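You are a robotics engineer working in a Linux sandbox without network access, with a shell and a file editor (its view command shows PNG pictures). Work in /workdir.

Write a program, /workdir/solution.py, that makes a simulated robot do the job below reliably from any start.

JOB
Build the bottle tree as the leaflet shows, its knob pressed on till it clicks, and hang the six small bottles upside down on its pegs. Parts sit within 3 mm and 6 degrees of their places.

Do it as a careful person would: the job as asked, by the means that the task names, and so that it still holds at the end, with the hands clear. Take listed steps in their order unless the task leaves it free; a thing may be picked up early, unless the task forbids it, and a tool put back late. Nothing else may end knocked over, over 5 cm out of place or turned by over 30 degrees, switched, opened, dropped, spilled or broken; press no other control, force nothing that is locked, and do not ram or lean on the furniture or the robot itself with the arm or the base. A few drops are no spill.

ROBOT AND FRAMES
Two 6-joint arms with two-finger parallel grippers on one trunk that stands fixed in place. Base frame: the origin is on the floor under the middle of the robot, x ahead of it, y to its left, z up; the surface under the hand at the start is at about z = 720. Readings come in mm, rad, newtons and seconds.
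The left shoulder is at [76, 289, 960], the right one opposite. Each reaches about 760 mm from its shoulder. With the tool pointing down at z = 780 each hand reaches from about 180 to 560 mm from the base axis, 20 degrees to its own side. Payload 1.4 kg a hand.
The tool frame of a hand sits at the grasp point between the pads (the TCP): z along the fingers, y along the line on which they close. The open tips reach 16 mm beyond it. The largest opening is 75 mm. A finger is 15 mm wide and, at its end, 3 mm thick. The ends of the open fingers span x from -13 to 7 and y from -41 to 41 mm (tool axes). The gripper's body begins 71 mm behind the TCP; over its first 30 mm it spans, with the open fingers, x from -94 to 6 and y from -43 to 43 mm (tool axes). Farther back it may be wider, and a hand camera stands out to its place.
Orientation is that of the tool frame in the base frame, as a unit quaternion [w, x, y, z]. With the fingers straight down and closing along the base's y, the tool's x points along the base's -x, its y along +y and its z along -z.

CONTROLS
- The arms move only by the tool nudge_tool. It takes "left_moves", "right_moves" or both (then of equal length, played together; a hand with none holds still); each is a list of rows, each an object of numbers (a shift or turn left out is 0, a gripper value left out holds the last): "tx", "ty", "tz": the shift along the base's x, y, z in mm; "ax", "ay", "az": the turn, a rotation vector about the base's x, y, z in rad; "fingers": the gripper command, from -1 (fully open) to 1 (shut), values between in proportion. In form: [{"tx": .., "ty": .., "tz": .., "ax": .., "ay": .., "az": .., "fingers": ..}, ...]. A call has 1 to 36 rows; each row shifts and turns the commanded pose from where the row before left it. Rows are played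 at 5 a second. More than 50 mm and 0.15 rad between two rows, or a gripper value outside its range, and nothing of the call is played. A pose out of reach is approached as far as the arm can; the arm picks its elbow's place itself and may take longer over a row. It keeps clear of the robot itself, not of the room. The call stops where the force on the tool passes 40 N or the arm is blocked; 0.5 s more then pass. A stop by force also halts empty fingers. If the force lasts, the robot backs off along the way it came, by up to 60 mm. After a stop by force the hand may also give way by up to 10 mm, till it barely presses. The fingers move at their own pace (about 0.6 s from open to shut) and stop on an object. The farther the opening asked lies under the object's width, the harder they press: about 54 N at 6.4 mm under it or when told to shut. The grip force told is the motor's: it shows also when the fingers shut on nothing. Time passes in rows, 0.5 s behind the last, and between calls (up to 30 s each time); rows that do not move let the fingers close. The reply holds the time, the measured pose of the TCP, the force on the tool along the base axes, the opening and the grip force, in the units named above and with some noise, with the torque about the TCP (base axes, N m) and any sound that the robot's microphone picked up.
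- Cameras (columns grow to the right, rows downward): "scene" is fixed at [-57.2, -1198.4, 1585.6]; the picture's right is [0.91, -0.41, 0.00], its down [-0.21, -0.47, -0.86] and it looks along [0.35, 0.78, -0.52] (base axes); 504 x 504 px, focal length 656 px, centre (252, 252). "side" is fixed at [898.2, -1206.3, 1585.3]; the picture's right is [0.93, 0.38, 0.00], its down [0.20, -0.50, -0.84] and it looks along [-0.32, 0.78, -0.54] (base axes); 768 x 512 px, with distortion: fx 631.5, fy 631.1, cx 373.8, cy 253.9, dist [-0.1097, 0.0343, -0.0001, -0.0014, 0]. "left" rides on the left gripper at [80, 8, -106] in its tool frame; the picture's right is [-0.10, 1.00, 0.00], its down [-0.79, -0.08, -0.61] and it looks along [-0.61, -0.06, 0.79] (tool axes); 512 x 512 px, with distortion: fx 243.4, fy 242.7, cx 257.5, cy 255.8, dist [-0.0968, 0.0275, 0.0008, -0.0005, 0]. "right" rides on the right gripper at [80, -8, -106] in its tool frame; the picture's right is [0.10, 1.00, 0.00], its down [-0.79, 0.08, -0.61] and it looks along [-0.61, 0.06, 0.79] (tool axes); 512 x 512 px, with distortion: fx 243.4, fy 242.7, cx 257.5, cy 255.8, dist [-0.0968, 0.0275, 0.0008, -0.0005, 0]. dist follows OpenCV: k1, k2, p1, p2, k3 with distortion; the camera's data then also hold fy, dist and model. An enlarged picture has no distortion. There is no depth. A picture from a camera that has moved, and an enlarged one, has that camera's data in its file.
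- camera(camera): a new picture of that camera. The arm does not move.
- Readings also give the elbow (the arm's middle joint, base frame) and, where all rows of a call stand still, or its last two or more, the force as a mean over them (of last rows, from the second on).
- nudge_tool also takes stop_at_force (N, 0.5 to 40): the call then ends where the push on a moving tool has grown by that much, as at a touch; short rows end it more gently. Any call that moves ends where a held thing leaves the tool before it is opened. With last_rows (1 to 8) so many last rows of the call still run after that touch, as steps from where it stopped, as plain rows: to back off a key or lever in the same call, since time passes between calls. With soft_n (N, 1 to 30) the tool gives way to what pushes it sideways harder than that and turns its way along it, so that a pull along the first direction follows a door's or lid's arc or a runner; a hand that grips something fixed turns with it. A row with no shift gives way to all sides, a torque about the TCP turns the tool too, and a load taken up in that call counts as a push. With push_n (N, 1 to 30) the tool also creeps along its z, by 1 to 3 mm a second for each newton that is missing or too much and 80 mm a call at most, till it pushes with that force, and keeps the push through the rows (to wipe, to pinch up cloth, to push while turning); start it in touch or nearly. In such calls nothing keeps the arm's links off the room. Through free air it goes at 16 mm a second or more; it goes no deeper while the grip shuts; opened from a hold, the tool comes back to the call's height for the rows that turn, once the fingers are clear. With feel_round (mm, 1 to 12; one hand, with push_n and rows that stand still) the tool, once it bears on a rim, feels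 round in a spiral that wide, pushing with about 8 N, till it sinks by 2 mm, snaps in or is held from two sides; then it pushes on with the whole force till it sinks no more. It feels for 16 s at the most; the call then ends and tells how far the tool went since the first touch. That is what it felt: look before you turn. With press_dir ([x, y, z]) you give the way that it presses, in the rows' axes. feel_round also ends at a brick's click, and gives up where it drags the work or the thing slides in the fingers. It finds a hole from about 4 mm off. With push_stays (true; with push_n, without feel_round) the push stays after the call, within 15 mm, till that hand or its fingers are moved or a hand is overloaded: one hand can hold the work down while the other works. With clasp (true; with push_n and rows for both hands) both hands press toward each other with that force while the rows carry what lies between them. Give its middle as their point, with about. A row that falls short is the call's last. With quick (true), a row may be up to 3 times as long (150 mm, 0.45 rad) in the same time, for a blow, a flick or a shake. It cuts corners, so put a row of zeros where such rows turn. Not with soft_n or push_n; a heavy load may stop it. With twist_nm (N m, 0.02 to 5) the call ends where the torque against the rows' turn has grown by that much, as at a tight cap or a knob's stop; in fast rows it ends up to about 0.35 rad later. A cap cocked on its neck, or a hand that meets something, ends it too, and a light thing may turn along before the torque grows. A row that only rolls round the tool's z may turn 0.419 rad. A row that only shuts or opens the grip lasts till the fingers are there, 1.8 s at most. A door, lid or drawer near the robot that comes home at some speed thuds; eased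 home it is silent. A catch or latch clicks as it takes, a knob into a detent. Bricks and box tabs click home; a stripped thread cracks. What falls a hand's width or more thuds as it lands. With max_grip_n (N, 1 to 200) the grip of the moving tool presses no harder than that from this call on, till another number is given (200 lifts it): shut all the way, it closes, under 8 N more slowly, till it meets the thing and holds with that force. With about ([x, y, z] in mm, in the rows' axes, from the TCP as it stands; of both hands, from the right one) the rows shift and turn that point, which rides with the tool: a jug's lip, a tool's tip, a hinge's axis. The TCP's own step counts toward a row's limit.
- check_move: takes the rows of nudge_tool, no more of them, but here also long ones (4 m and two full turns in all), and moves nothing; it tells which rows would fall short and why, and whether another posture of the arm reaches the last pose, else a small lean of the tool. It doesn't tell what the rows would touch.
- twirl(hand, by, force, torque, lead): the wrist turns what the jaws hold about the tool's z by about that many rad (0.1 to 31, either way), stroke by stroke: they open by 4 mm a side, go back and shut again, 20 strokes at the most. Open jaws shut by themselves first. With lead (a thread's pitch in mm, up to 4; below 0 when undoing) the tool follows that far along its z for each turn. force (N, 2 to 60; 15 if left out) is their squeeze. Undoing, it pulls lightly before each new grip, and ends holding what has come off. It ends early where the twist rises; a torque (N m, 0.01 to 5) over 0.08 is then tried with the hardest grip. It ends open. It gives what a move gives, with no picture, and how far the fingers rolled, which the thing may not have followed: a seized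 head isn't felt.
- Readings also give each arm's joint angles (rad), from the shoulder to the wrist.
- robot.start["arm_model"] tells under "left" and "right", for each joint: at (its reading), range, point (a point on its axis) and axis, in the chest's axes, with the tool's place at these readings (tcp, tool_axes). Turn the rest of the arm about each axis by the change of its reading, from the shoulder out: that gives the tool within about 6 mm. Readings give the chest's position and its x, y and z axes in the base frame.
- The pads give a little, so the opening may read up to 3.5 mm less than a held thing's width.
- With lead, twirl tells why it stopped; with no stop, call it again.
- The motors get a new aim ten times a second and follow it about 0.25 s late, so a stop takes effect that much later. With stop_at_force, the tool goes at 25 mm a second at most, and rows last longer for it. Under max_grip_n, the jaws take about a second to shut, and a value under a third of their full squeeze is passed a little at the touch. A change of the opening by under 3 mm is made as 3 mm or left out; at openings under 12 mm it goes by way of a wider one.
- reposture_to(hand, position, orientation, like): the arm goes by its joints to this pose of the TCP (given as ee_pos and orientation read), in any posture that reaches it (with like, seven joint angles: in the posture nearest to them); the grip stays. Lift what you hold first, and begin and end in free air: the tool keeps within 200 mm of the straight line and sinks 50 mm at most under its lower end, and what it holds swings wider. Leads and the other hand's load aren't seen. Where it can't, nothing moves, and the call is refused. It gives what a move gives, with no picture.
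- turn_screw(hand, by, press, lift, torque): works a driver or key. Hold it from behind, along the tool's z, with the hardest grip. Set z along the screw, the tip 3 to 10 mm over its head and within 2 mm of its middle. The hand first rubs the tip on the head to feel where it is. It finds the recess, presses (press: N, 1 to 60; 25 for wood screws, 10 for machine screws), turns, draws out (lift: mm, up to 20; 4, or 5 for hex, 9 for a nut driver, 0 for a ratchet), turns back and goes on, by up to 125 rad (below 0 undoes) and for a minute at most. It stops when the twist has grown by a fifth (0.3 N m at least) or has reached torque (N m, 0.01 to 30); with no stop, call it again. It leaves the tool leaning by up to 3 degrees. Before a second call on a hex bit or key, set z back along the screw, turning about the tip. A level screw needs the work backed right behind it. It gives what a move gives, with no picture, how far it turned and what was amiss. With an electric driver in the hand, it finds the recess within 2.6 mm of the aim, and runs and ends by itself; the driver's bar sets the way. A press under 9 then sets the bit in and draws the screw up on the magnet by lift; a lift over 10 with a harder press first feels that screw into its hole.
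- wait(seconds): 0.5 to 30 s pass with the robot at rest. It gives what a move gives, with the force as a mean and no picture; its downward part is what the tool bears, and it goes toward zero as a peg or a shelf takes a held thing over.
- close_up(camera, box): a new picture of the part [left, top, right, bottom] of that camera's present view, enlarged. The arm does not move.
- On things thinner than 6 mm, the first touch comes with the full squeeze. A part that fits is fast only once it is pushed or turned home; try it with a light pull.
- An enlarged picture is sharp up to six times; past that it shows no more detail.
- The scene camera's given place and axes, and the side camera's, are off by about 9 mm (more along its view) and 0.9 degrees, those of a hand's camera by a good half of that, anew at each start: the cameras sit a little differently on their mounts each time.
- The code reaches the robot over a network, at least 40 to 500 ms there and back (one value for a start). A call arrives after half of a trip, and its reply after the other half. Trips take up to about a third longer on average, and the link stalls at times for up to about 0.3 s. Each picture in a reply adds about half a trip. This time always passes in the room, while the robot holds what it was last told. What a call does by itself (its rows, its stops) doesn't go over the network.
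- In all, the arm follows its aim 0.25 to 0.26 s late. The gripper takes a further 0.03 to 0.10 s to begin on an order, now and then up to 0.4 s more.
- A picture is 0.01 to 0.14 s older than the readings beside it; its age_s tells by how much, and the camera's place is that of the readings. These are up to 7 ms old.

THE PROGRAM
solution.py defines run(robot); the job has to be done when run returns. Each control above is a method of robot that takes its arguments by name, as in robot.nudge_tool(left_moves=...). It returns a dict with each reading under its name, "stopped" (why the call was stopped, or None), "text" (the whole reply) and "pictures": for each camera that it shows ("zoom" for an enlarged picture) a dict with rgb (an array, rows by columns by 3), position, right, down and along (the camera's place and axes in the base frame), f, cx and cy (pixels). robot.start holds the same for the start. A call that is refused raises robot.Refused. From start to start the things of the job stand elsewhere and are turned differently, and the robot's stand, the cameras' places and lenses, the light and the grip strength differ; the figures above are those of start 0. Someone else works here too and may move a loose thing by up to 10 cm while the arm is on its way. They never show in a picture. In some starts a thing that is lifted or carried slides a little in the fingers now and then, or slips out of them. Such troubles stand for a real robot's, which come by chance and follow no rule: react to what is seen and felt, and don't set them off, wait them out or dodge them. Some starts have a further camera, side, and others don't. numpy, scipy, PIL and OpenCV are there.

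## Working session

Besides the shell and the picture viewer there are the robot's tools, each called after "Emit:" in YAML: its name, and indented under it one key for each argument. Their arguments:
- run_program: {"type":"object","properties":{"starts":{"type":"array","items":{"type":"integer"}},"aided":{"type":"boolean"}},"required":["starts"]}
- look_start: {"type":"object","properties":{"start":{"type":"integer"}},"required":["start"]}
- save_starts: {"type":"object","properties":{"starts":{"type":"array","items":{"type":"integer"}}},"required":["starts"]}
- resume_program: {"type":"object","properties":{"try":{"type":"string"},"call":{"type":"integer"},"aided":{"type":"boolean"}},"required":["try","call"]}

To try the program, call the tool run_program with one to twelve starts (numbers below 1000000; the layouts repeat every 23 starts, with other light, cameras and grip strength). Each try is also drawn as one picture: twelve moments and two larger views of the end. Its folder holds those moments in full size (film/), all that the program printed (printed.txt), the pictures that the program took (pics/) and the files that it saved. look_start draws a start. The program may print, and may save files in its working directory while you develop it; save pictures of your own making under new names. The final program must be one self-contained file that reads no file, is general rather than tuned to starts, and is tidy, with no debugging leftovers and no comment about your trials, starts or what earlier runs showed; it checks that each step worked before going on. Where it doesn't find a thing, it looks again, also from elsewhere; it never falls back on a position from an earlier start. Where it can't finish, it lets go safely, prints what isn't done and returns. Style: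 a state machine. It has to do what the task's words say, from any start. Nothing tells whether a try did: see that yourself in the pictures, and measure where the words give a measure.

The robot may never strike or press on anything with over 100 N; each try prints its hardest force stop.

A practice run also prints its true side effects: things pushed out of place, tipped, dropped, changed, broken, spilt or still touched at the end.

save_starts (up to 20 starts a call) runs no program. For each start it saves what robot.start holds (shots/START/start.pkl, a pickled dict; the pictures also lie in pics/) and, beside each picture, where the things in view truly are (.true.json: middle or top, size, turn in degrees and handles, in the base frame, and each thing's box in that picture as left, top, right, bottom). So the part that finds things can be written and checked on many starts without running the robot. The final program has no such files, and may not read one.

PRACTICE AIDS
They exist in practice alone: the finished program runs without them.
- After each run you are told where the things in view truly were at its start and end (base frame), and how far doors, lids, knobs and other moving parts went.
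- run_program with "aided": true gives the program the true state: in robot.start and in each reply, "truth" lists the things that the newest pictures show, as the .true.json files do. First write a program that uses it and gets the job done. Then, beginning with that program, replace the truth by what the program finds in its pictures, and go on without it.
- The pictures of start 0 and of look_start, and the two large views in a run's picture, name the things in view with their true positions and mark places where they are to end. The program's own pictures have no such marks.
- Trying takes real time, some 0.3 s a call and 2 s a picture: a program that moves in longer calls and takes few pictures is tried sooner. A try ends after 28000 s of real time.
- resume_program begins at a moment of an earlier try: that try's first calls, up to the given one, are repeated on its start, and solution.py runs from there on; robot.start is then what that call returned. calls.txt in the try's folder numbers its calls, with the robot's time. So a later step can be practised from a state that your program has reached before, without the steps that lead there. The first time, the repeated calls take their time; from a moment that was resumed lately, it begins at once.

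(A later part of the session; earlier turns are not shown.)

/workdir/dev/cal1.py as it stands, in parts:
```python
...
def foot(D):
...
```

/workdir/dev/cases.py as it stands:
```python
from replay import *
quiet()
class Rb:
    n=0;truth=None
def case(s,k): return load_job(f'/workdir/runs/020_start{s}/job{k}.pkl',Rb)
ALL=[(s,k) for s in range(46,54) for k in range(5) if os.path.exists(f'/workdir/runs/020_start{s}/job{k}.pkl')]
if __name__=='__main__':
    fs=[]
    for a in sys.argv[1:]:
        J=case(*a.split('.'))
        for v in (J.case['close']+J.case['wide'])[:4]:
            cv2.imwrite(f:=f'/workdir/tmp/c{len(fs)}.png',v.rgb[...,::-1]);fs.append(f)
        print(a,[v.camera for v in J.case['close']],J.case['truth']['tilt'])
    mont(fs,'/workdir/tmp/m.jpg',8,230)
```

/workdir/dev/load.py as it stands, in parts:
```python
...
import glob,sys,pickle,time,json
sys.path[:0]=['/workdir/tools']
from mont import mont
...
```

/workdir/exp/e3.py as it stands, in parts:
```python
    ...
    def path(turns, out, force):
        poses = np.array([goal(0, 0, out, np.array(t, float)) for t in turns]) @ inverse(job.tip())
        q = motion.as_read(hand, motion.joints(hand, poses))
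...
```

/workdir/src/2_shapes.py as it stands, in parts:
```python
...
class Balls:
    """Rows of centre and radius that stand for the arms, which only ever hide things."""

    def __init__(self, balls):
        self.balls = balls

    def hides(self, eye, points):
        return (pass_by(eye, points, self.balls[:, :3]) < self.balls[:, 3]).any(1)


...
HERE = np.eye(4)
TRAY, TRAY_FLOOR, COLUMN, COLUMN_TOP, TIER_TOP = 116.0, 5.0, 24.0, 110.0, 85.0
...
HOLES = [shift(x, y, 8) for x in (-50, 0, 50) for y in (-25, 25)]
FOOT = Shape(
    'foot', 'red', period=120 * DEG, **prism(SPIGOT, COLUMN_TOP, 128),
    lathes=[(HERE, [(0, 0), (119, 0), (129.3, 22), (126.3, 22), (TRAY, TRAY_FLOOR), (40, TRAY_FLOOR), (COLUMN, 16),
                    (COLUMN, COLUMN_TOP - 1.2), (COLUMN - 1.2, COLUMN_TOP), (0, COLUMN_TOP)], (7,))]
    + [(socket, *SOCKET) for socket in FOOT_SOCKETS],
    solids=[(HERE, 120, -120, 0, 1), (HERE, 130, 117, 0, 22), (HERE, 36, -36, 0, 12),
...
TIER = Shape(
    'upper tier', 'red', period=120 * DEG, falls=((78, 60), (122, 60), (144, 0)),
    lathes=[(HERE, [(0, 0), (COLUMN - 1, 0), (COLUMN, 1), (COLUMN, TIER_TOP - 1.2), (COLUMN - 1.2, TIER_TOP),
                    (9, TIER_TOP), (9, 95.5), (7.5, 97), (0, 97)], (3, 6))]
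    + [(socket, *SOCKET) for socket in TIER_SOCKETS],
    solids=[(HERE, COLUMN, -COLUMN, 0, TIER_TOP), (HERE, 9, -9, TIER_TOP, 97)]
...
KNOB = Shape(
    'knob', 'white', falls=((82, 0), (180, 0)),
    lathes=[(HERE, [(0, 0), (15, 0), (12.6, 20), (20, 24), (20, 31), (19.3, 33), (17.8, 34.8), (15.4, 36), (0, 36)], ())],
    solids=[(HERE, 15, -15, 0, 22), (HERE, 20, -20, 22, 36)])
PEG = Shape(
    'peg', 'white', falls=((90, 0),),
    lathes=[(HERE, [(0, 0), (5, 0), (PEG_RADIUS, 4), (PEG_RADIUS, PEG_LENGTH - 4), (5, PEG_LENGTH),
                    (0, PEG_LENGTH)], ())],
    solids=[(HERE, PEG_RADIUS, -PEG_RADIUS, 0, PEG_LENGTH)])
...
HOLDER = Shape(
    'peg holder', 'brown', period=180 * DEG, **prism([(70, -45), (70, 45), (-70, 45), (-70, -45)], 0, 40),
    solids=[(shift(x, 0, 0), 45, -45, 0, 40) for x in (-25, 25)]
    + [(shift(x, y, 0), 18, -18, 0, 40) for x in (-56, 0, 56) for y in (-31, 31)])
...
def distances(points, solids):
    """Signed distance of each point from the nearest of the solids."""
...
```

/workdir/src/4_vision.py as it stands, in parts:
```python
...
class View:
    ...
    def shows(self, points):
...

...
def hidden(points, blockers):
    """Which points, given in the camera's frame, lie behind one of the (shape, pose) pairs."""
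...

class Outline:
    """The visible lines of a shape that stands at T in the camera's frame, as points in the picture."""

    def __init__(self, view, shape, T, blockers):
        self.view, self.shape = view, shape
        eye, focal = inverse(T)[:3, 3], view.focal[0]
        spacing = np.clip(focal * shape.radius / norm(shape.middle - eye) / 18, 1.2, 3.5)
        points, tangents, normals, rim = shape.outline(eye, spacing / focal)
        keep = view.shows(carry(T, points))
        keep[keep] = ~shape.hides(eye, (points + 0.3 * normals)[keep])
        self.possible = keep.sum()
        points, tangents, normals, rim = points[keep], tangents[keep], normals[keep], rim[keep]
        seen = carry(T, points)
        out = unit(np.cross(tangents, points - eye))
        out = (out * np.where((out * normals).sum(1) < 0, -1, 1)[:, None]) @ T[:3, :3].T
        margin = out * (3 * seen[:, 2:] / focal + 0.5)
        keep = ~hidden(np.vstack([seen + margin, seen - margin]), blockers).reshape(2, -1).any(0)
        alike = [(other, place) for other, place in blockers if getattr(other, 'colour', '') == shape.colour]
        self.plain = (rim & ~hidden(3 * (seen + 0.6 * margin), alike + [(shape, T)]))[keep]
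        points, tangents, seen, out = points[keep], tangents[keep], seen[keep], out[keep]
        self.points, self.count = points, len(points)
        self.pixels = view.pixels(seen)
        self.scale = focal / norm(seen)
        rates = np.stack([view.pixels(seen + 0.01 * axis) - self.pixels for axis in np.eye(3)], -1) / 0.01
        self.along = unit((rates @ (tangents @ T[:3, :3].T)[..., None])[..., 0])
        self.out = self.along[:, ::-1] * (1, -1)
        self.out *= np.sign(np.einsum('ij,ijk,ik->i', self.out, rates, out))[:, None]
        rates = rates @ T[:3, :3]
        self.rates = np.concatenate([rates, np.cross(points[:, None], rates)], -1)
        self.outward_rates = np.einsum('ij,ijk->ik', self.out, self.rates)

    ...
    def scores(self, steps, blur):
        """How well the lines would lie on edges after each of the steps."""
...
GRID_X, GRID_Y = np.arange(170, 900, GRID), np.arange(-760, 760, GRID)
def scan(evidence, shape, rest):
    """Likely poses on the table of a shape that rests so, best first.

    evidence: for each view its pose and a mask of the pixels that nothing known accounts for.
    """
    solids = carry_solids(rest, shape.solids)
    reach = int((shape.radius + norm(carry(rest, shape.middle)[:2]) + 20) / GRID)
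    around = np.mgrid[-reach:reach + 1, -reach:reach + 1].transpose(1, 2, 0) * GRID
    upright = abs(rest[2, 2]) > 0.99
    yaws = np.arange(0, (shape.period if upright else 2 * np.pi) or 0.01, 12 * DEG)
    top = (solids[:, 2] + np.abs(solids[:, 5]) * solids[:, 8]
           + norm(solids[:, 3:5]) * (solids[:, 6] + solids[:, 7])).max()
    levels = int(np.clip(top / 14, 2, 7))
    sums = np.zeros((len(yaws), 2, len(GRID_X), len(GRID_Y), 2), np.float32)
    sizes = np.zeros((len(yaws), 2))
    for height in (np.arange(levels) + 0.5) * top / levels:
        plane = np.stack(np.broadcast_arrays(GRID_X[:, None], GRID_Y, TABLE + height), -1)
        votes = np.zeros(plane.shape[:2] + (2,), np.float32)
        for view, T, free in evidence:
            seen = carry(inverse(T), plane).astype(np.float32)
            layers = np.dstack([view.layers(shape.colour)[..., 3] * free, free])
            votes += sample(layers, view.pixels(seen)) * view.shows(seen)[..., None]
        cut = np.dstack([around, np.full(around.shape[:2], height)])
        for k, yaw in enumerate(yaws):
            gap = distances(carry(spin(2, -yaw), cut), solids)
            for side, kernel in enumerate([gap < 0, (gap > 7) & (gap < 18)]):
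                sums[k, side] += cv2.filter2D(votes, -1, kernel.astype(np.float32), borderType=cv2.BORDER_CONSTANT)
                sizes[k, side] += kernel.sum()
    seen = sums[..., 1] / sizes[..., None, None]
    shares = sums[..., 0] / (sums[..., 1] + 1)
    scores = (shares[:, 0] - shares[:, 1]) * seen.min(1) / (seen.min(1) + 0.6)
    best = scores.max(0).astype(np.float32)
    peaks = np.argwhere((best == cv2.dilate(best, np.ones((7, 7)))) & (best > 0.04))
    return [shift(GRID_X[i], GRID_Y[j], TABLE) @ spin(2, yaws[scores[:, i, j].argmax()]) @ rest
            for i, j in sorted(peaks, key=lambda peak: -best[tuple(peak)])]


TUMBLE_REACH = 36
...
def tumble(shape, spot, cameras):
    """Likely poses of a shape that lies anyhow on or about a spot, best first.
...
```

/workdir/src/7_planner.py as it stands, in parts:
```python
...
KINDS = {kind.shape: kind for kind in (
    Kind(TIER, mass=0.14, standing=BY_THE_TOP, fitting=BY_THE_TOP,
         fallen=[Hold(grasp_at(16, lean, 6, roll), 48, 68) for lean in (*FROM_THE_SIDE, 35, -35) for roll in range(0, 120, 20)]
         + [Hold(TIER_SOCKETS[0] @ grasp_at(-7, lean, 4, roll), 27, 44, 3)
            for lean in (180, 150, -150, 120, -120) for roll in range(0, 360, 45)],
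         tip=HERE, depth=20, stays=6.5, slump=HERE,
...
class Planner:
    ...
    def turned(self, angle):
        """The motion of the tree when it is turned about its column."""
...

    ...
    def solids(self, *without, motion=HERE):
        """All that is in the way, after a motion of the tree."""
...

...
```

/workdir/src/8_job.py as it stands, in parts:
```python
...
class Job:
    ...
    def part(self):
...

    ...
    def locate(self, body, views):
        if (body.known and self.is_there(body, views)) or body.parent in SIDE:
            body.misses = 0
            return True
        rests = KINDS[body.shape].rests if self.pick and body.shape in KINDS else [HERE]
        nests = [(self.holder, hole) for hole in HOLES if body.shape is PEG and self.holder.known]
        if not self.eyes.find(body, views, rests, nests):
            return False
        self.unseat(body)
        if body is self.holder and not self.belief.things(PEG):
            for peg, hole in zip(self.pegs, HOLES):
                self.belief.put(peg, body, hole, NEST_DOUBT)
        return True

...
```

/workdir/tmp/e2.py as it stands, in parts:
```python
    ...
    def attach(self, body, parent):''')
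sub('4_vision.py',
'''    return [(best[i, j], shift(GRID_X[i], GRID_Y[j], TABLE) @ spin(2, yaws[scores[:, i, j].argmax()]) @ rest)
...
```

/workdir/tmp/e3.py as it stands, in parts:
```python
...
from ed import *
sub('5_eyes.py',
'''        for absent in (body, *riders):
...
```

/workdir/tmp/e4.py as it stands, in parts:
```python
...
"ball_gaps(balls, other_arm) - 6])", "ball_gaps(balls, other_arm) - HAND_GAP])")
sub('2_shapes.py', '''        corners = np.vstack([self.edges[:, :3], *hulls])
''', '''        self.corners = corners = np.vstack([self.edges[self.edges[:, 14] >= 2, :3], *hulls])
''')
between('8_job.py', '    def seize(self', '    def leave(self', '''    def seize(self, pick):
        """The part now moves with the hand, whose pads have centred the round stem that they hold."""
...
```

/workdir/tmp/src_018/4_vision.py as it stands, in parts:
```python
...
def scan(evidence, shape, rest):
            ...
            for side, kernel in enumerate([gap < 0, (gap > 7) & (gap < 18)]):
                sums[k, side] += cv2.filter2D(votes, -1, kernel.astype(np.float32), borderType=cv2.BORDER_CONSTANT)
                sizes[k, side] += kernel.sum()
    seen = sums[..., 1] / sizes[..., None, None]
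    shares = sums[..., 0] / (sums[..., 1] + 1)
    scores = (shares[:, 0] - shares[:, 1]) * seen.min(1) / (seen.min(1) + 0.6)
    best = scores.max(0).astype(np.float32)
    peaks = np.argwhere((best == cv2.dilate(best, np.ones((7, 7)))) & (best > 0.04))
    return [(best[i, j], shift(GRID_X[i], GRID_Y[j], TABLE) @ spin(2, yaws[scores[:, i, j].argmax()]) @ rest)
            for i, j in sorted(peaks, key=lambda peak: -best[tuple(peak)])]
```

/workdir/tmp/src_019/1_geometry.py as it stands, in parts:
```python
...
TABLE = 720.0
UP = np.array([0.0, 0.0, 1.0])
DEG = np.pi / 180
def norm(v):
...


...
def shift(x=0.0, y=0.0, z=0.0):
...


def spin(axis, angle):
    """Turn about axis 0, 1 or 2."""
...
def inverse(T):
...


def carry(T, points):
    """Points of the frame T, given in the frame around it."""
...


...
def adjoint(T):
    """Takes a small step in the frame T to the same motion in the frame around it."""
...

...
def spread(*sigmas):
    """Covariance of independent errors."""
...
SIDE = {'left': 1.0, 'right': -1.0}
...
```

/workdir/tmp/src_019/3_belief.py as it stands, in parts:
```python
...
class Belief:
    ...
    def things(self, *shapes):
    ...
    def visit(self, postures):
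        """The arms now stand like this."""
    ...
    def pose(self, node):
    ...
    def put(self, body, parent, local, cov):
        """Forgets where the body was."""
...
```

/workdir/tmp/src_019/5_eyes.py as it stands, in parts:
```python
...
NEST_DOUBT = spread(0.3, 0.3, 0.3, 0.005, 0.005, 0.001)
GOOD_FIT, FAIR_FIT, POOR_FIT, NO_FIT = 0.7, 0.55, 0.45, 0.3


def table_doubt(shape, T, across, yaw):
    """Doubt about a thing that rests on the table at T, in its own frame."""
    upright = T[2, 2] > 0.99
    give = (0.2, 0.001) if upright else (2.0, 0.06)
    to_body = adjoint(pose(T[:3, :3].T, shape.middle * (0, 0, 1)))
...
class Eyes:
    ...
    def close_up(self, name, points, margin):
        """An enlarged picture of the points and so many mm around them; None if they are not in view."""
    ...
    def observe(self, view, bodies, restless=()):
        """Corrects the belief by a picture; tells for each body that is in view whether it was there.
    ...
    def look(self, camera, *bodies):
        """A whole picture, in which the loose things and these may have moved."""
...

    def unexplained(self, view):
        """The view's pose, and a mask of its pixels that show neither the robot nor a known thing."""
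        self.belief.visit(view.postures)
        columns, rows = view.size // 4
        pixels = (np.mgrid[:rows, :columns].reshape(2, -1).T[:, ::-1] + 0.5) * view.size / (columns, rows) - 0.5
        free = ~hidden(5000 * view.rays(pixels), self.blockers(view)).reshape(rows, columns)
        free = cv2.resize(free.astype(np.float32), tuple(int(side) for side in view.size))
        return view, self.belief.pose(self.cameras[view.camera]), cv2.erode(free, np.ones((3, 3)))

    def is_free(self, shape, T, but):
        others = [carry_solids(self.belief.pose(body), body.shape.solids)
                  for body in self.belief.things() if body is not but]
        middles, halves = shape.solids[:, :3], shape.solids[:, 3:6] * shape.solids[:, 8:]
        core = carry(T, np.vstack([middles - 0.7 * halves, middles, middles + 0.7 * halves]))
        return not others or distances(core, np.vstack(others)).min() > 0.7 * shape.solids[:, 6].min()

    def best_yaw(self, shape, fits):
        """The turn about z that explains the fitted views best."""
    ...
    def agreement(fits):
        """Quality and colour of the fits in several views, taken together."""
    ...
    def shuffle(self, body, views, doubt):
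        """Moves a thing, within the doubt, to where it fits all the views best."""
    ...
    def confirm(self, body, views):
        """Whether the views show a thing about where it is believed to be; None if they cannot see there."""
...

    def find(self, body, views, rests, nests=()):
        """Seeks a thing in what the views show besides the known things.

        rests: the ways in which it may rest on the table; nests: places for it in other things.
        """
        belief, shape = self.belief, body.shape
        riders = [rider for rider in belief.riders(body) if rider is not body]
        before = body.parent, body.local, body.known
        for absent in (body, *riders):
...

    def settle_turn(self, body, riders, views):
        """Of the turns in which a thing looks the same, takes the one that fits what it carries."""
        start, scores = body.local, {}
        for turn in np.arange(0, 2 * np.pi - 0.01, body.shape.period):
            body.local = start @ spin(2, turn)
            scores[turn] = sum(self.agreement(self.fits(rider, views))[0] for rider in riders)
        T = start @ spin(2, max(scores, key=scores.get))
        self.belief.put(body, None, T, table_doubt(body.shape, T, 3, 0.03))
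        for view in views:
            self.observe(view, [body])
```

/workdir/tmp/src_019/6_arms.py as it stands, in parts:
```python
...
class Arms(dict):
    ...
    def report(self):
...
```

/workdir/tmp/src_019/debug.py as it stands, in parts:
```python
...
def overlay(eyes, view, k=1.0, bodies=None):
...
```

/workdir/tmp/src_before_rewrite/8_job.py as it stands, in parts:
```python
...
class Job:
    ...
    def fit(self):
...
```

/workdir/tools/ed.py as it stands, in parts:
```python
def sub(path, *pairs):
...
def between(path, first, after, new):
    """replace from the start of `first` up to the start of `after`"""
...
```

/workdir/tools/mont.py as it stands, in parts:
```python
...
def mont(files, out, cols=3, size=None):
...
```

```bash
cd /workdir; cat > tmp/e5.py <<'EOF'
import sys; sys.path.insert(0,'/workdir/tools')
from ed import *
between('5_eyes.py','    def unexplained(','    def is_free(','''    def unexplained(self, view, colour):
        """The view's pose, and a mask of its pixels that show neither the robot nor a known thing.

        What is low and of another colour does not count, since a part can lie on it.
        """
        self.belief.visit(view.postures)
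        T, blockers = self.belief.pose(self.cameras[view.camera]), self.blockers(view)
        columns, rows = view.size // 4
        rays = view.rays((np.mgrid[:rows, :columns].reshape(2, -1).T[:, ::-1] + 0.5) * view.size / (columns, rows) - 0.5)
        low = rays * (TABLE + LOW - T[2, 3]) / np.minimum(rays @ T[2, :3], -0.01)[:, None]
        free = ~(hidden(low, blockers) | hidden(5000 * rays, coloured(blockers, colour))).reshape(rows, columns)
        free = cv2.resize(free.astype(np.float32), tuple(int(side) for side in view.size))
        return view, T, cv2.erode(free, np.ones((3, 3)))

''')
sub('4_vision.py',
"""        alike = [(other, place) for other, place in blockers if getattr(other, 'colour', '') == shape.colour]
        self.plain = (rim & ~hidden(3 * (seen + 0.6 * margin), alike + [(shape, T)]))[keep]
""","""        self.plain = (rim & ~hidden(3 * (seen + 0.6 * margin), coloured(blockers, shape.colour) + [(shape, T)]))[keep]
""",
"""class Outline:""","""def coloured(blockers, colour):
    return [(shape, T) for shape, T in blockers if shape.colour == colour]


class Outline:""")
sub('2_shapes.py',"""which only ever hide things.\"\"\"
""","""which only ever hide things.\"\"\"
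    colour = 'grey'
""")
between('5_eyes.py','    def find(','    def settle_turn(','''    def find(self, body, views, nests, may_lie):
        """Seeks a thing in what the views show besides the known things.

        nests: places for it in other things; may_lie: whether it can have fallen.
        """
        belief = self.belief
        riders = [rider for rider in belief.riders(body) if rider is not body]
        before = body.parent, body.local, body.known
        for absent in (body, *riders):
            absent.known = False
        best = NO_TRIAL
        for trial in self.trials(body, views, nests, may_lie):
            best = max(best, trial, key=lambda option: option[0])
            if best[0] > GOOD_FIT - 0.05:
                break
        found = best[0] > FAIR_FIT
        if found:
            belief.put(body, *best[1])
            for view in best[2]:
                self.observe(view, [body])
        else:
            belief.put(body, *before[:2], NEST_DOUBT)
            body.known = before[2]
        for rider in riders:
            rider.known = True
        if riders and found:
            self.settle_turn(body, riders, views)
        self.arms.report()
        return found

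    def trials(self, body, views, nests, may_lie):
        """Tries the nests, then where the thing may stand, then in close-ups where it may lie."""
        shape = body.shape
        evidence = [self.unexplained(view, shape.colour) for view in views]
        for parent, local in nests:
            yield self.try_place(body, parent, local, NEST_DOUBT, views)
        for _, T in scan(evidence, shape, HERE)[:8]:
            T = shift(z=self.floor_at(T[:3, 3])) @ T
            yield self.try_place(body, None, T, table_doubt(shape, T, 12 if shape is FOOT else 5, 0.1), views)
        if may_lie:
            for hand in SIDE:
                self.look(hand)
            for spot in self.spots(shape, evidence):
                yield self.try_spot(body, spot)

    def floor_at(self, point):
        return TRAY_FLOOR * any(norm((foot.local[:3, 3] - point)[:2]) < TRAY for foot in self.belief.things(FOOT))

    def spots(self, shape, evidence):
        """Where a fallen part may be: where its colour shows, where it would not show, or on top of things."""
        peaks = sorted((peak for rest in shape.falls for peak in scan(evidence, shape, rest)), key=lambda peak: -peak[0])
        spots = []
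        for _, T in peaks:
            spot = np.r_[carry(T, shape.middle * UP)[:2], TABLE]
            if len(spots) < 5 and all(norm(spot - other) > TUMBLE_REACH for other in spots):
                spots.append(spot)
        for thing in self.belief.things():
            spots += [carry(self.belief.pose(thing), place) for place in HIDEOUTS.get((shape, thing.shape), ())]
        return spots

    def try_spot(self, body, spot):
        shape, belief = body.shape, self.belief
        self.arms.report()
        views = [view for camera in self.cameras if (view := self.close_up(camera, spot + 20 * UP, shape.radius + 50))]
        poses = tumble(shape, spot, [(view, belief.pose(self.cameras[view.camera])) for view in views])
        to_middle = adjoint(shift(z=shape.middle[2]))
        doubt = to_middle @ spread(4, 4, 4, 0.16, 0.16, 0.16 if shape.period else 0.001) @ to_middle.T
        trials = [NO_TRIAL]
        for T in [T for T in poses[:80] if self.is_free(shape, T, None, 0)][:8]:
            belief.put(body, None, T, doubt)
            self.shuffle(body, views, doubt)
            trials.append(self.try_place(body, None, body.local, doubt / 6, views))
        return max(trials, key=lambda trial: trial[0])

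    def try_place(self, body, parent, local, doubt, views):
        """How well a thing fits about there, the place at which it does, and the views, best first."""
        shape, upright = body.shape, local[2, 2] > 0.99
        body.known = False
        if not self.is_free(shape, self.belief.pose(parent) @ local, parent, 0.7 if upright else 0.3):
            return NO_TRIAL
        self.belief.put(body, parent, local, doubt)
        fits = sorted(self.fits(body, views), key=lambda entry: -entry[1].quality * min(entry[1].weight, 60))
        quality, colour = self.agreement(fits)
        body.known = False
        if quality > FAIR_FIT and shape in (FOOT, TIER) and upright:
            local = local @ spin(2, self.best_yaw(shape, fits))
        quality -= 0 if upright else sum(fit.surprise for _, fit, _ in fits) / 2000
        return quality * (colour > 0.4), (parent, local, doubt), [view for view, _, _ in fits]

''')
sub('5_eyes.py',
"""    def is_free(self, shape, T, but):
""","""    def is_free(self, shape, T, but, share):
        \"\"\"Whether the known things leave room there for that share of the shape's thickness.\"\"\"
""","> 0.7 * shape.solids[:, 6].min()","> share * shape.solids[:, 6].min()",
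"""GOOD_FIT, FAIR_FIT, POOR_FIT, NO_FIT = 0.7, 0.55, 0.45, 0.3
""","""GOOD_FIT, FAIR_FIT, POOR_FIT, NO_FIT = 0.7, 0.55, 0.45, 0.3
NO_TRIAL = (0, None, [])
LOW = 45.0
HIDEOUTS = {(TIER, FOOT): [*(spin(2, np.arange(7) * 52 * DEG)[:, :3, 0] * 80 + TRAY_FLOOR * UP), COLUMN_TOP * UP],
            (KNOB, TIER): [TIER_TOP * UP], (KNOB, HOLDER): [(-33, 0, 38), (33, 0, 38)],
            (PEG, HOLDER): [(-33, 0, 38), (33, 0, 38)]}
""")
sub('8_job.py',
"""        rests = KINDS[body.shape].rests if self.pick and body.shape in KINDS else [HERE]
""","","views, rests, nests)","views, nests, may_lie=self.pick and body.shape in KINDS)")
EOF
python tmp/e5.py; cat dev/t_survey.py
cat > dev/t_find.py <<'EOF'
from cases import *
import load
fs=[]
for a in sys.argv[2:]:
    J=case(*a.split('.'));c=J.case;E,B=J.eyes,J.belief;part=c['part'];sh=part.shape;t0=time.time()
    wide={v.camera:v for v in c['wide']};close={v.camera:v for v in c['close']};tried=[]
    E.picture=lambda n:wide[n]
    def cu(n,spot,m):
        if norm((spot-c['spot'])[:2])<55: return close.get(n)
        v=wide[n];return v if v.shows(carry(inverse(B.pose(E.cameras[n])),spot)) else None
    E.close_up=cu
    old=E.trials
    def trials(*x):
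        for t in old(*x): tried.append(t[0]);yield t
    E.trials=trials
    for b in B.things():
        if b.parent is None: E.confirm(b,c['wide'])
    ok=J.locate(part,c['wide']);T=B.pose(part)
    print(a,sh.name,ok,c['truth']['tilt'],'t%.0f'%np.degrees(np.arccos(T[2,2].clip(-1,1))),(carry(T,sh.middle*UP)-c['truth']['centre']).round(),'low %.0f'%(carry(T,sh.corners)[:,2].min()-TABLE),'%.0fs'%(time.time()-t0),np.array(tried),flush=True)
    for v in c['close'][:4]:
        cv2.imwrite(f:=f'/workdir/tmp/c{sys.argv[1]}_{len(fs)}.png',overlay(E,v,1,[part]));fs.append(f)
mont(fs,f'/workdir/tmp/m{sys.argv[1]}.jpg',8,200)
EOF
cd dev; export OMP_NUM_THREADS=1 OPENBLAS_NUM_THREADS=1; (python t_find.py 1 46.0 47.0 48.0 46.1 46.3 46.4 47.2 47.3 49.2 49.3 47.1 48.1 48.2 > ../tmp/o1.txt 2>&1 &  python t_find.py 2 52.0 53.0 50.3 52.3 53.2 53.3 46.2 49.1 50.1 51.1 53.1 51.2 52.2 52.4 53.4 50.2 51.4 > ../tmp/o2.txt 2>&1; wait); cat ../tmp/o1.txt ../tmp/o2.txt
```

```text
from show import *
from summ import things
NAMES={'bottle tree foot':FOOT,'upper tier':TIER,'top knob':KNOB,'peg holder':HOLDER,'small sauce bottle':BOTTLE,'draining peg':PEG}
def posts(r): return {h:Posture(joints_for(h,read_pose(h,r))[0],np.zeros(6),r[h+'_gripper_width']) for h in SIDE}
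class R: pass
def survey(s,use=range(6),show=False):
    L=pickle.load(open(f'/workdir/runs/009_start{s}/log.pkl','rb'));r=R();r.start=L[0][1];cur=[r.start]
    E=Eyes(r,lambda:posts(cur[0]));B=E.belief;views=[];t0=time.process_time()
    for i,(cam,pic,rd,tr) in enumerate(L[1:]):
        if i in use: cur[0]=rd;views.append(E.view_of(cam,pic))
    for v in views[:2]: E.match_fingers(v)
    new=lambda sh:B.add(sh,HERE,np.eye(6))
    views.sort(key=lambda v:v.camera in SIDE)
    for sh in[FOOT,HOLDER,TIER]+[BOTTLE]*6+[KNOB]:
        b=new(sh);ok=E.find(b,views)
        if not ok: print('  missing',sh.name)
        if ok and sh is HOLDER:
            for h in HOLES: B.put(new(PEG),b,h,spread(.3,.3,.3,.005,.005,.001))
    t1=time.process_time();Q={}
    for v in views:
        for b,f in E.observe(v,B.things()).items(): Q.setdefault(b,[]).append(f.quality)
    T=things(s%23);out=[]
    for b in B.things():
        P=B.pose(b);c=carry(P,b.shape.middle*[0,0,1]);t=min([t for t in T if NAMES.get(t['name']) is b.shape],key=lambda t:norm(c-t['centre']))
        e=(c-t['centre'])[:2]
        if b.shape is TIER: e=e+0
        if b.shape is not PEG: out.append(f"{b.shape.name[:3]} {e[0]:.0f},{e[1]:.0f}"+(f" y{np.degrees(wrap(yaw_of(P)-t['yaw']*DEG-{FOOT:30,TIER:-30,HOLDER:0}[b.shape]*DEG,b.shape.period)):.0f}" if b.shape.period else '')+f" q{np.mean(Q.get(b,[0])):.2f}")
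    print(s,f'{t1-t0:.0f}+{time.process_time()-t1:.0f}s',' | '.join(out),flush=True)
    if show: mont([overlay(E,v,1.2)[:614,:614] for v in views],'/workdir/tmp/m1.png',3)
    return E,views
if __name__=='__main__':
    for s in map(int,sys.argv[1:]): survey(s,show=True)
46.0 peg True 1 t0 [10.  1. -0.] low 8 2s [0.  0.8]
47.0 peg True 0 t0 [-11.   4.   1.] low 8 2s [0.  0.8]
Traceback (most recent call last):
  File "/workdir/dev/t_find.py", line 18, in <module>
    ok=J.locate(part,c['wide']);T=B.pose(part)
  File "/workdir/src/8_job.py", line 254, in locate
    if not self.eyes.find(body, views, nests, may_lie=self.pick and body.shape in KINDS):
           ~~~~~~~~~~~~~~^^^^^^^^^^^^^^^^^^^^^^^^^^^^^^^^^^^^^^^^^^^^^^^^^^^^^^^^^^^^^^^
  File "/workdir/src/debug.py", line 114, in <lambda>
    setattr(cls, name, lambda *a, **k: f(old, *a, **k))
                                       ~^^^^^^^^^^^^^^
  File "/workdir/src/debug.py", line 138, in _find
    ok = old(self, body, *a, **k)
  File "/workdir/src/5_eyes.py", line 228, in find
    for trial in self.trials(body, views, nests, may_lie):
                 ~~~~~~~~~~~^^^^^^^^^^^^^^^^^^^^^^^^^^^^^
  File "/workdir/dev/t_find.py", line 14, in trials
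    for t in old(*x): tried.append(t[0]);yield t
             ~~~^^^^
  File "/workdir/src/5_eyes.py", line 253, in trials
    for _, T in scan(evidence, shape, HERE)[:8]:
        ^^^^
ValueError: too many values to unpack (expected 2)
Traceback (most recent call last):
  File "/workdir/dev/t_find.py", line 18, in <module>
    ok=J.locate(part,c['wide']);T=B.pose(part)
  File "/workdir/src/8_job.py", line 254, in locate
    if not self.eyes.find(body, views, nests, may_lie=self.pick and body.shape in KINDS):
           ~~~~~~~~~~~~~~^^^^^^^^^^^^^^^^^^^^^^^^^^^^^^^^^^^^^^^^^^^^^^^^^^^^^^^^^^^^^^^
  File "/workdir/src/debug.py", line 114, in <lambda>
    setattr(cls, name, lambda *a, **k: f(old, *a, **k))
                                       ~^^^^^^^^^^^^^^
  File "/workdir/src/debug.py", line 138, in _find
    ok = old(self, body, *a, **k)
  File "/workdir/src/5_eyes.py", line 228, in find
    for trial in self.trials(body, views, nests, may_lie):
                 ~~~~~~~~~~~^^^^^^^^^^^^^^^^^^^^^^^^^^^^^
  File "/workdir/dev/t_find.py", line 14, in trials
    for t in old(*x): tried.append(t[0]);yield t
             ~~~^^^^
  File "/workdir/src/5_eyes.py", line 253, in trials
    for _, T in scan(evidence, shape, HERE)[:8]:
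        ^^^^
ValueError: too many values to unpack (expected 2)
```

```bash
cd /workdir; python - <<'EOF'
import sys; sys.path.insert(0,'/workdir/tools')
from ed import *
sub('4_vision.py','''"""Likely poses on the table of a shape that rests so, best first.''','''"""Scores and likely poses on the table of a shape that rests so, best first.''',
"    return [shift(GRID_X[i], GRID_Y[j], TABLE) @ spin(2, yaws[scores[:, i, j].argmax()]) @ rest\n",
"    return [(best[i, j], shift(GRID_X[i], GRID_Y[j], TABLE) @ spin(2, yaws[scores[:, i, j].argmax()]) @ rest)\n")
EOF
cd dev; export OMP_NUM_THREADS=1 OPENBLAS_NUM_THREADS=1; (python t_find.py 1 46.0 47.0 48.0 46.1 46.3 46.4 47.2 47.3 49.2 49.3 47.1 48.1 48.2 > ../tmp/o1.txt 2>&1 &  python t_find.py 2 52.0 53.0 50.3 52.3 53.2 53.3 46.2 49.1 50.1 51.1 53.1 51.2 52.2 52.4 53.4 50.2 51.4 > ../tmp/o2.txt 2>&1; wait); cat ../tmp/o1.txt ../tmp/o2.txt
```

```text
46.0 peg True 1 t0 [10.  1. -0.] low 8 2s [0.  0.8]
47.0 peg True 0 t0 [-11.   4.   1.] low 8 2s [0.  0.8]
48.0 peg True 0 t90 [347. -32. -61.] low -3 6s [0.  0.6 0.  0.  0.  0.  0.3 0.1 0.3 0.3 0.2 0.  0.3 0.4 0.6 0.7]
46.1 bottle True 0 t0 [12.  1. -0.] low -0 2s [0.9]
46.3 upper tier True 78 t78 [17. -6.  5.] low 0 23s [0.3 0.  0.  0.  0.  0.  0.  0.  0.8]
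46.4 knob True 75 t75 [12. -0. -0.] low 5 5s [0.  0.3 0.3 0.2 0.3 0.  0.2 0.2 0.9]
47.2 peg True 105 t0 [-22.  96.  45.] low 8 2s [0.  0.8]
47.3 upper tier True 116 t116 [-4. -5.  5.] low 0 23s [0.3 0.1 0.3 0.3 0.2 0.  0.  0.  0.9]
49.2 peg True 90 t90 [238. 134.  -8.] low -1 5s [0.  0.6 0.  0.  0.  0.  0.3 0.2 0.  0.2 0.  0.3 0.  0.3 0.7]
49.3 upper tier True 78 t78 [ -6. -13. -10.] low 0 23s [0.3 0.  0.  0.  0.  0.  0.  0.  0.8]
47.1 bottle True 90 t108 [-12.  40.   7.] low -2 5s [0.5 0.  0.  0.  0.  0.4 0.2 0.  0.8]
48.1 bottle True 90 t91 [ -4. -10.  10.] low 11 5s [0.  0.  0.1 0.  0.  0.  0.1 0.  0.9]
48.2 peg True 90 t0 [-15. 178.  57.] low 8 2s [0.  0.7]
52.0 peg True 0 t92 [284. -79. -54.] low 3 5s [0.  0.  0.  0.  0.  0.  0.  0.2 0.2 0.2 0.3 0.  0.2 0.3 0.8]
53.0 peg True 0 t90 [376. -22. -63.] low -5 8s [0.  0.  0.  0.  0.  0.  0.3 0.4 0.3 0.1 0.  0.  0.2 0.2 0.6 0.6 0.6 0.7]
50.3 upper tier True 101 t101 [  0.   1. -11.] low 0 23s [0.2 0.  0.  0.  0.  0.  0.  0.  0.8]
52.3 upper tier True 48 t48 [  5. -10.  -6.] low 7 23s [0.  0.  0.  0.  0.  0.  0.  0.  0.9]
53.2 peg True 78 t152 [-31. 347.  86.] low 57 11s [0.  0.  0.  0.  0.  0.  0.  0.4 0.3 0.2 0.3 0.1 0.  0.2 0.6 0.6 0.6 0.6 0.6 0.6 0.7]
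53.3 upper tier True 78 t78 [-19.   5.   5.] low -1 23s [0.3 0.  0.  0.  0.  0.  0.8]
46.2 peg True 90 t90 [12.  1. -0.] low 0 6s [0.  0.  0.  0.  0.  0.  0.  0.3 0.3 0.2 0.  0.2 0.2 0.1 0.9]
49.1 bottle True 90 t89 [-16. -15.  -1.] low -1 7s [0.  0.  0.  0.1 0.2 0.1 0.  0.  0.8]
50.1 bottle True 90 t90 [ 3.  2. -1.] low -0 5s [0.4 0.  0.  0.  0.2 0.2 0.  0.  0.8]
51.1 bottle True 90 t89 [-4. -6.  0.] low -1 8s [0.  0.  0.2 0.2 0.  0.2 0.1 0.1 0.6 0.7]
53.1 bottle True 91 t90 [-8.  3. -1.] low -1 8s [0.  0.4 0.  0.  0.  0.  0.  0.3 0.8]
51.2 peg True 90 t0 [-117.   43.   57.] low 8 2s [0.  0.9]
52.2 peg True 90 t0 [41. 65. 57.] low 8 2s [0.  0.7]
52.4 knob True 75 t76 [4. 0. 0.] low -1 5s [0.5 0.3 0.2 0.2 0.2 0.3 0.3 0.2 0.8]
53.4 knob True 0 t0 [-12.   4.   0.] low 0 2s [0.8]
50.2 peg True 90 t62 [133. 305. 740.] low 42 10s [0.  0.  0.  0.  0.  0.  0.1 0.3 0.2 0.2 0.3 0.2 0.2 0.2 0.6 0.6 0.6 0.6 0.4 0.6 0.8]
51.4 knob False 180 t159 [-707.  751.   -7.] low -731 10s [0.3 0.2 0.2 0.3 0.2 0.2 0.2 0.3 0.4 0.3 0.3 0.4 0.4 0.  0.  0. ]
```

```bash
cd /workdir/dev; export OMP_NUM_THREADS=1 OPENBLAS_NUM_THREADS=1; cat > tmp_a.py <<'EOF'
from cases import *
fs=[]
for a in '48.0 49.0 50.0 51.0 52.0 53.0'.split():
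    J=case(*a.split('.'));c=J.case;E,B=J.eyes,J.belief;part=c['part']
    hole=min(HOLES,key=lambda h:norm(carry(B.pose(J.holder)@h,57*UP)-c['truth']['centre']))
    B.put(part,J.holder,hole,NEST_DOUBT)
    for n in('first','wide','close'):
        print(a,n,*['%s q%.2f c%.2f w%.0f |'%(v.camera,f.quality,f.colour,f.weight) for v,f,_ in E.fits(part,c[n])])
for a in '46.2 47.2 48.2 49.2 51.2 52.2 53.2 46.4 52.4'.split():
    J=case(*a.split('.'));c=J.case;E,B=J.eyes,J.belief;part=c['part']
    for n in('first','wide'):
        ev=[E.unexplained(v,'white') for v in c[n]]
        pk=sorted((p for r in part.shape.falls for p in scan(ev,part.shape,r)),key=lambda p:-p[0])
        print(a,n,*['%s%.2f(%.0f,%.0f)'%('*'*int(norm((m:=carry(T,part.shape.middle*UP))[:2]-c['truth']['centre'][:2])<40),s,*m[:2]) for s,T in pk[:8]])
EOF
python tmp_a.py
```

```text
48.0 first scene q0.90 c0.61 w29 | right q0.74 c0.40 w28 | left q1.00 c0.83 w44 | side q0.49 c0.11 w43 |
48.0 wide scene q0.88 c0.78 w46 | left q1.00 c0.99 w18 | side q0.37 c0.29 w46 |
48.0 close scene q1.00 c0.71 w92 | left q1.00 c1.00 w41 | side q0.81 c0.35 w93 |
49.0 first scene q0.74 c0.01 w47 | right q0.90 c0.30 w42 | left q0.99 c0.48 w30 |
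49.0 wide scene q0.55 c0.26 w47 | side q0.80 c0.75 w42 |
49.0 close scene q0.80 c0.50 w95 | side q0.83 c0.63 w95 |
50.0 first scene q1.00 c0.25 w28 | right q0.75 c0.34 w35 | left q1.00 c0.31 w42 | side q0.92 c0.08 w19 |
50.0 wide side q0.90 c0.21 w19 |
50.0 close side q0.97 c0.18 w70 |
51.0 first scene q0.93 c0.43 w28 | right q0.50 c0.45 w16 | left q1.00 c0.78 w45 | side q0.85 c0.63 w31 |
51.0 wide scene q0.95 c0.41 w29 | left q1.00 c0.99 w34 | side q0.80 c0.80 w35 |
51.0 close scene q0.99 c0.80 w61 | side q0.98 c0.69 w75 |
52.0 first scene q1.00 c0.53 w34 | right q0.98 c0.57 w26 | left q0.99 c0.59 w44 | side q0.95 c0.31 w9 |
52.0 wide
52.0 close scene q0.51 c0.96 w16 |
53.0 first scene q0.90 c0.00 w36 | right q0.95 c0.29 w51 | left q0.72 c0.35 w41 | side q0.88 c0.18 w23 |
53.0 wide scene q0.91 c0.13 w34 | side q0.87 c0.41 w23 |
53.0 close scene q0.91 c0.24 w95 | side q0.93 c0.76 w54 |
46.2 first 0.28(770,300) 0.22(802,304) 0.22(754,-24) 0.20(790,-48) 0.20(314,-644) 0.20(762,192) 0.20(762,168) 0.19(762,112)
46.2 wide 0.28(770,300) *0.27(598,-268) 0.22(230,588) 0.21(378,200) 0.21(754,-12) 0.21(766,116) 0.20(758,72) 0.20(754,16)
47.2 first 0.30(798,264) 0.30(838,284) 0.30(358,392) 0.27(798,-36) 0.26(798,160) *0.24(454,48) 0.24(894,224) 0.24(878,232)
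47.2 wide 0.35(798,264) 0.33(794,-28) 0.31(794,4) 0.30(798,172) 0.30(358,388) 0.29(362,416) 0.27(354,352) 0.27(838,284)
48.2 first 0.31(766,40) *0.31(442,36) 0.30(806,208) 0.23(282,-376) 0.22(886,212) 0.22(842,224) 0.21(858,180) 0.21(358,308)
48.2 wide *0.33(438,28) 0.30(766,40) 0.26(294,-288) 0.24(810,220) 0.23(346,-164) 0.23(358,304) 0.22(354,280) 0.22(842,364)
49.2 first 0.30(266,296) 0.29(262,328) 0.27(734,356) 0.27(270,240) 0.26(742,56) 0.26(254,416) 0.24(250,448) 0.22(246,500)
49.2 wide 0.31(746,44) 0.30(734,352) 0.29(266,296) 0.29(262,332) 0.27(270,248) 0.27(742,168) 0.26(738,252) 0.26(742,132)
51.2 first 0.37(254,492) *0.34(566,184) 0.30(682,328) 0.26(694,144) 0.21(678,464) 0.21(674,440) 0.21(334,-484) 0.21(282,116)
51.2 wide 0.32(686,324) 0.32(254,492) 0.31(694,148) 0.26(678,444) 0.26(686,252) *0.24(546,168) 0.23(246,600) *0.22(566,188)
52.2 first *0.42(398,188) 0.27(706,304) 0.26(310,-576) 0.25(710,268) 0.25(358,-620) 0.25(722,180) 0.24(714,244) 0.24(718,204)
52.2 wide *0.36(398,192) 0.31(722,180) 0.30(706,304) 0.28(682,480) 0.27(310,-576) 0.26(358,-620) 0.25(698,364) 0.25(686,440)
53.2 first 0.25(854,744) 0.23(674,396) 0.23(398,-180) 0.22(778,76) 0.22(438,568) 0.21(382,76) 0.21(286,320) 0.21(398,564)
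53.2 wide 0.31(674,396) 0.26(714,208) 0.24(738,84) 0.23(222,488) 0.22(290,320) 0.22(774,72) 0.22(362,-164) 0.21(294,288)
46.4 first 0.26(214,544) *0.25(526,-124) 0.24(898,180) 0.24(286,580) 0.23(210,540) 0.23(766,84) 0.23(790,300) *0.22(518,-132)
46.4 wide *0.37(514,-140) *0.33(514,-140) 0.25(218,552) 0.24(778,336) 0.23(778,288) 0.23(778,336) 0.23(218,552) 0.22(762,80)
52.4 first *0.30(550,284) 0.28(726,136) 0.26(734,188) *0.26(550,296) 0.26(710,264) 0.24(730,140) 0.24(730,188) 0.23(310,640)
52.4 wide *0.37(550,280) *0.32(550,284) 0.30(710,268) 0.29(726,136) 0.26(730,140) 0.25(682,464) 0.25(710,268) 0.24(318,-620)
```

```bash
cd /workdir; python - <<'EOF'
import sys; sys.path.insert(0,'/workdir/tools')
from ed import *
sub('4_vision.py',
"""    sums = np.zeros((len(yaws), 2, len(GRID_X), len(GRID_Y), 2), np.float32)
    sizes = np.zeros((len(yaws), 2))
""","""    sides = (0,) if upright else (-1, 1)
    sums = np.zeros((len(yaws), 1 + len(sides), len(GRID_X), len(GRID_Y), 2), np.float32)
    sizes = np.zeros(sums.shape[:2])
""",
"""            gap = distances(carry(spin(2, -yaw), cut), solids)
            for side, kernel in enumerate([gap < 0, (gap > 7) & (gap < 18)]):
                sums[k, side] += cv2.filter2D(votes, -1, kernel.astype(np.float32), borderType=cv2.BORDER_CONSTANT)
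                sizes[k, side] += kernel.sum()
""","""            turned = carry(spin(2, -yaw), cut)
            gap = distances(turned, solids)
            zones = [gap < 0] + [(gap > 7) & (gap < 18) & (side * turned[..., 1] >= 0) for side in sides]
            for zone, kernel in enumerate(zones):
                sums[k, zone] += cv2.filter2D(votes, -1, kernel.astype(np.float32), borderType=cv2.BORDER_CONSTANT)
                sizes[k, zone] += kernel.sum()
""","(shares[:, 0] - shares[:, 1])","(shares[:, 0] - shares[:, 1:].max(1))")
EOF
cd dev; sed -i "s/^for a in '48.0 49.0 50.0 51.0 52.0 53.0'/for a in ''/" tmp_a.py; export OMP_NUM_THREADS=1 OPENBLAS_NUM_THREADS=1;python tmp_a.py
```

```text
46.2 first 0.23(778,300) 0.19(790,-44) 0.18(378,200) 0.18(882,40) 0.16(342,-652) 0.15(766,76) 0.15(782,144) 0.15(382,68)
46.2 wide 0.20(378,200) 0.20(238,588) *0.19(594,-268) 0.19(798,304) 0.16(470,-264) 0.15(242,-148) 0.15(778,104) 0.15(790,0)
47.2 first 0.24(802,260) *0.24(454,52) 0.23(806,-48) 0.23(874,236) 0.19(870,216) 0.19(806,156) 0.16(518,-364) 0.16(834,136)
47.2 wide 0.26(806,-36) 0.24(802,272) 0.20(810,164) 0.20(402,-132) 0.19(406,-156) *0.19(454,60) 0.18(386,-272) 0.18(802,32)
48.2 first 0.25(770,40) 0.18(838,212) *0.18(442,32) 0.17(342,-640) 0.16(882,340) 0.16(306,-360) 0.15(374,304) 0.14(394,368)
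48.2 wide 0.22(774,40) *0.21(438,28) 0.18(842,224) 0.17(450,-636) 0.17(806,24) 0.16(890,368) 0.16(322,-128) 0.15(318,-276)
49.2 first 0.21(266,296) 0.21(738,356) 0.20(270,248) 0.19(386,120) 0.18(778,20) 0.18(750,36) 0.16(294,140) 0.16(746,252)
49.2 wide *0.23(482,-92) 0.22(270,248) 0.21(754,32) 0.21(746,360) 0.19(266,296) 0.19(762,156) 0.18(754,248) 0.18(790,24)
51.2 first *0.33(566,184) 0.20(698,132) 0.17(286,60) 0.16(282,40) 0.16(726,324) 0.16(286,460) 0.15(678,460) 0.15(554,556)
51.2 wide 0.25(694,144) *0.24(546,168) 0.19(718,-520) 0.17(718,332) 0.16(678,448) 0.15(686,328) 0.15(490,160) 0.14(550,-308)
52.2 first *0.33(398,188) 0.22(662,-8) 0.20(738,180) 0.20(694,504) 0.19(718,292) 0.19(718,272) 0.17(350,-464) 0.16(802,284)
52.2 wide *0.30(398,192) 0.25(730,180) 0.23(690,492) 0.20(718,292) 0.18(426,340) 0.17(662,-8) 0.17(658,-24) 0.17(710,364)
53.2 first 0.23(398,-180) 0.20(382,80) 0.19(770,276) 0.18(274,328) 0.18(690,396) 0.17(766,72) 0.17(322,-524) 0.17(274,300)
53.2 wide 0.22(690,400) 0.21(358,-168) 0.18(770,76) 0.18(346,-668) 0.18(722,196) 0.18(286,320) 0.17(726,168) 0.16(350,328)
46.4 first 0.25(214,544) *0.25(526,-124) 0.23(210,540) 0.23(766,84) 0.22(898,180) *0.22(514,-132) 0.21(286,572) 0.21(790,304)
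46.4 wide *0.34(510,-136) *0.33(514,-140) 0.24(218,548) 0.23(778,288) 0.23(778,336) 0.23(218,552) 0.22(766,80) 0.21(774,332)
52.4 first *0.27(550,288) *0.26(550,296) 0.26(730,136) 0.24(730,140) 0.24(730,188) 0.24(734,180) 0.21(710,260) 0.21(318,-616)
52.4 wide *0.36(550,284) *0.32(550,284) 0.28(726,136) 0.26(710,276) 0.26(730,140) 0.25(710,268) 0.21(318,-616) 0.21(318,-624)
```

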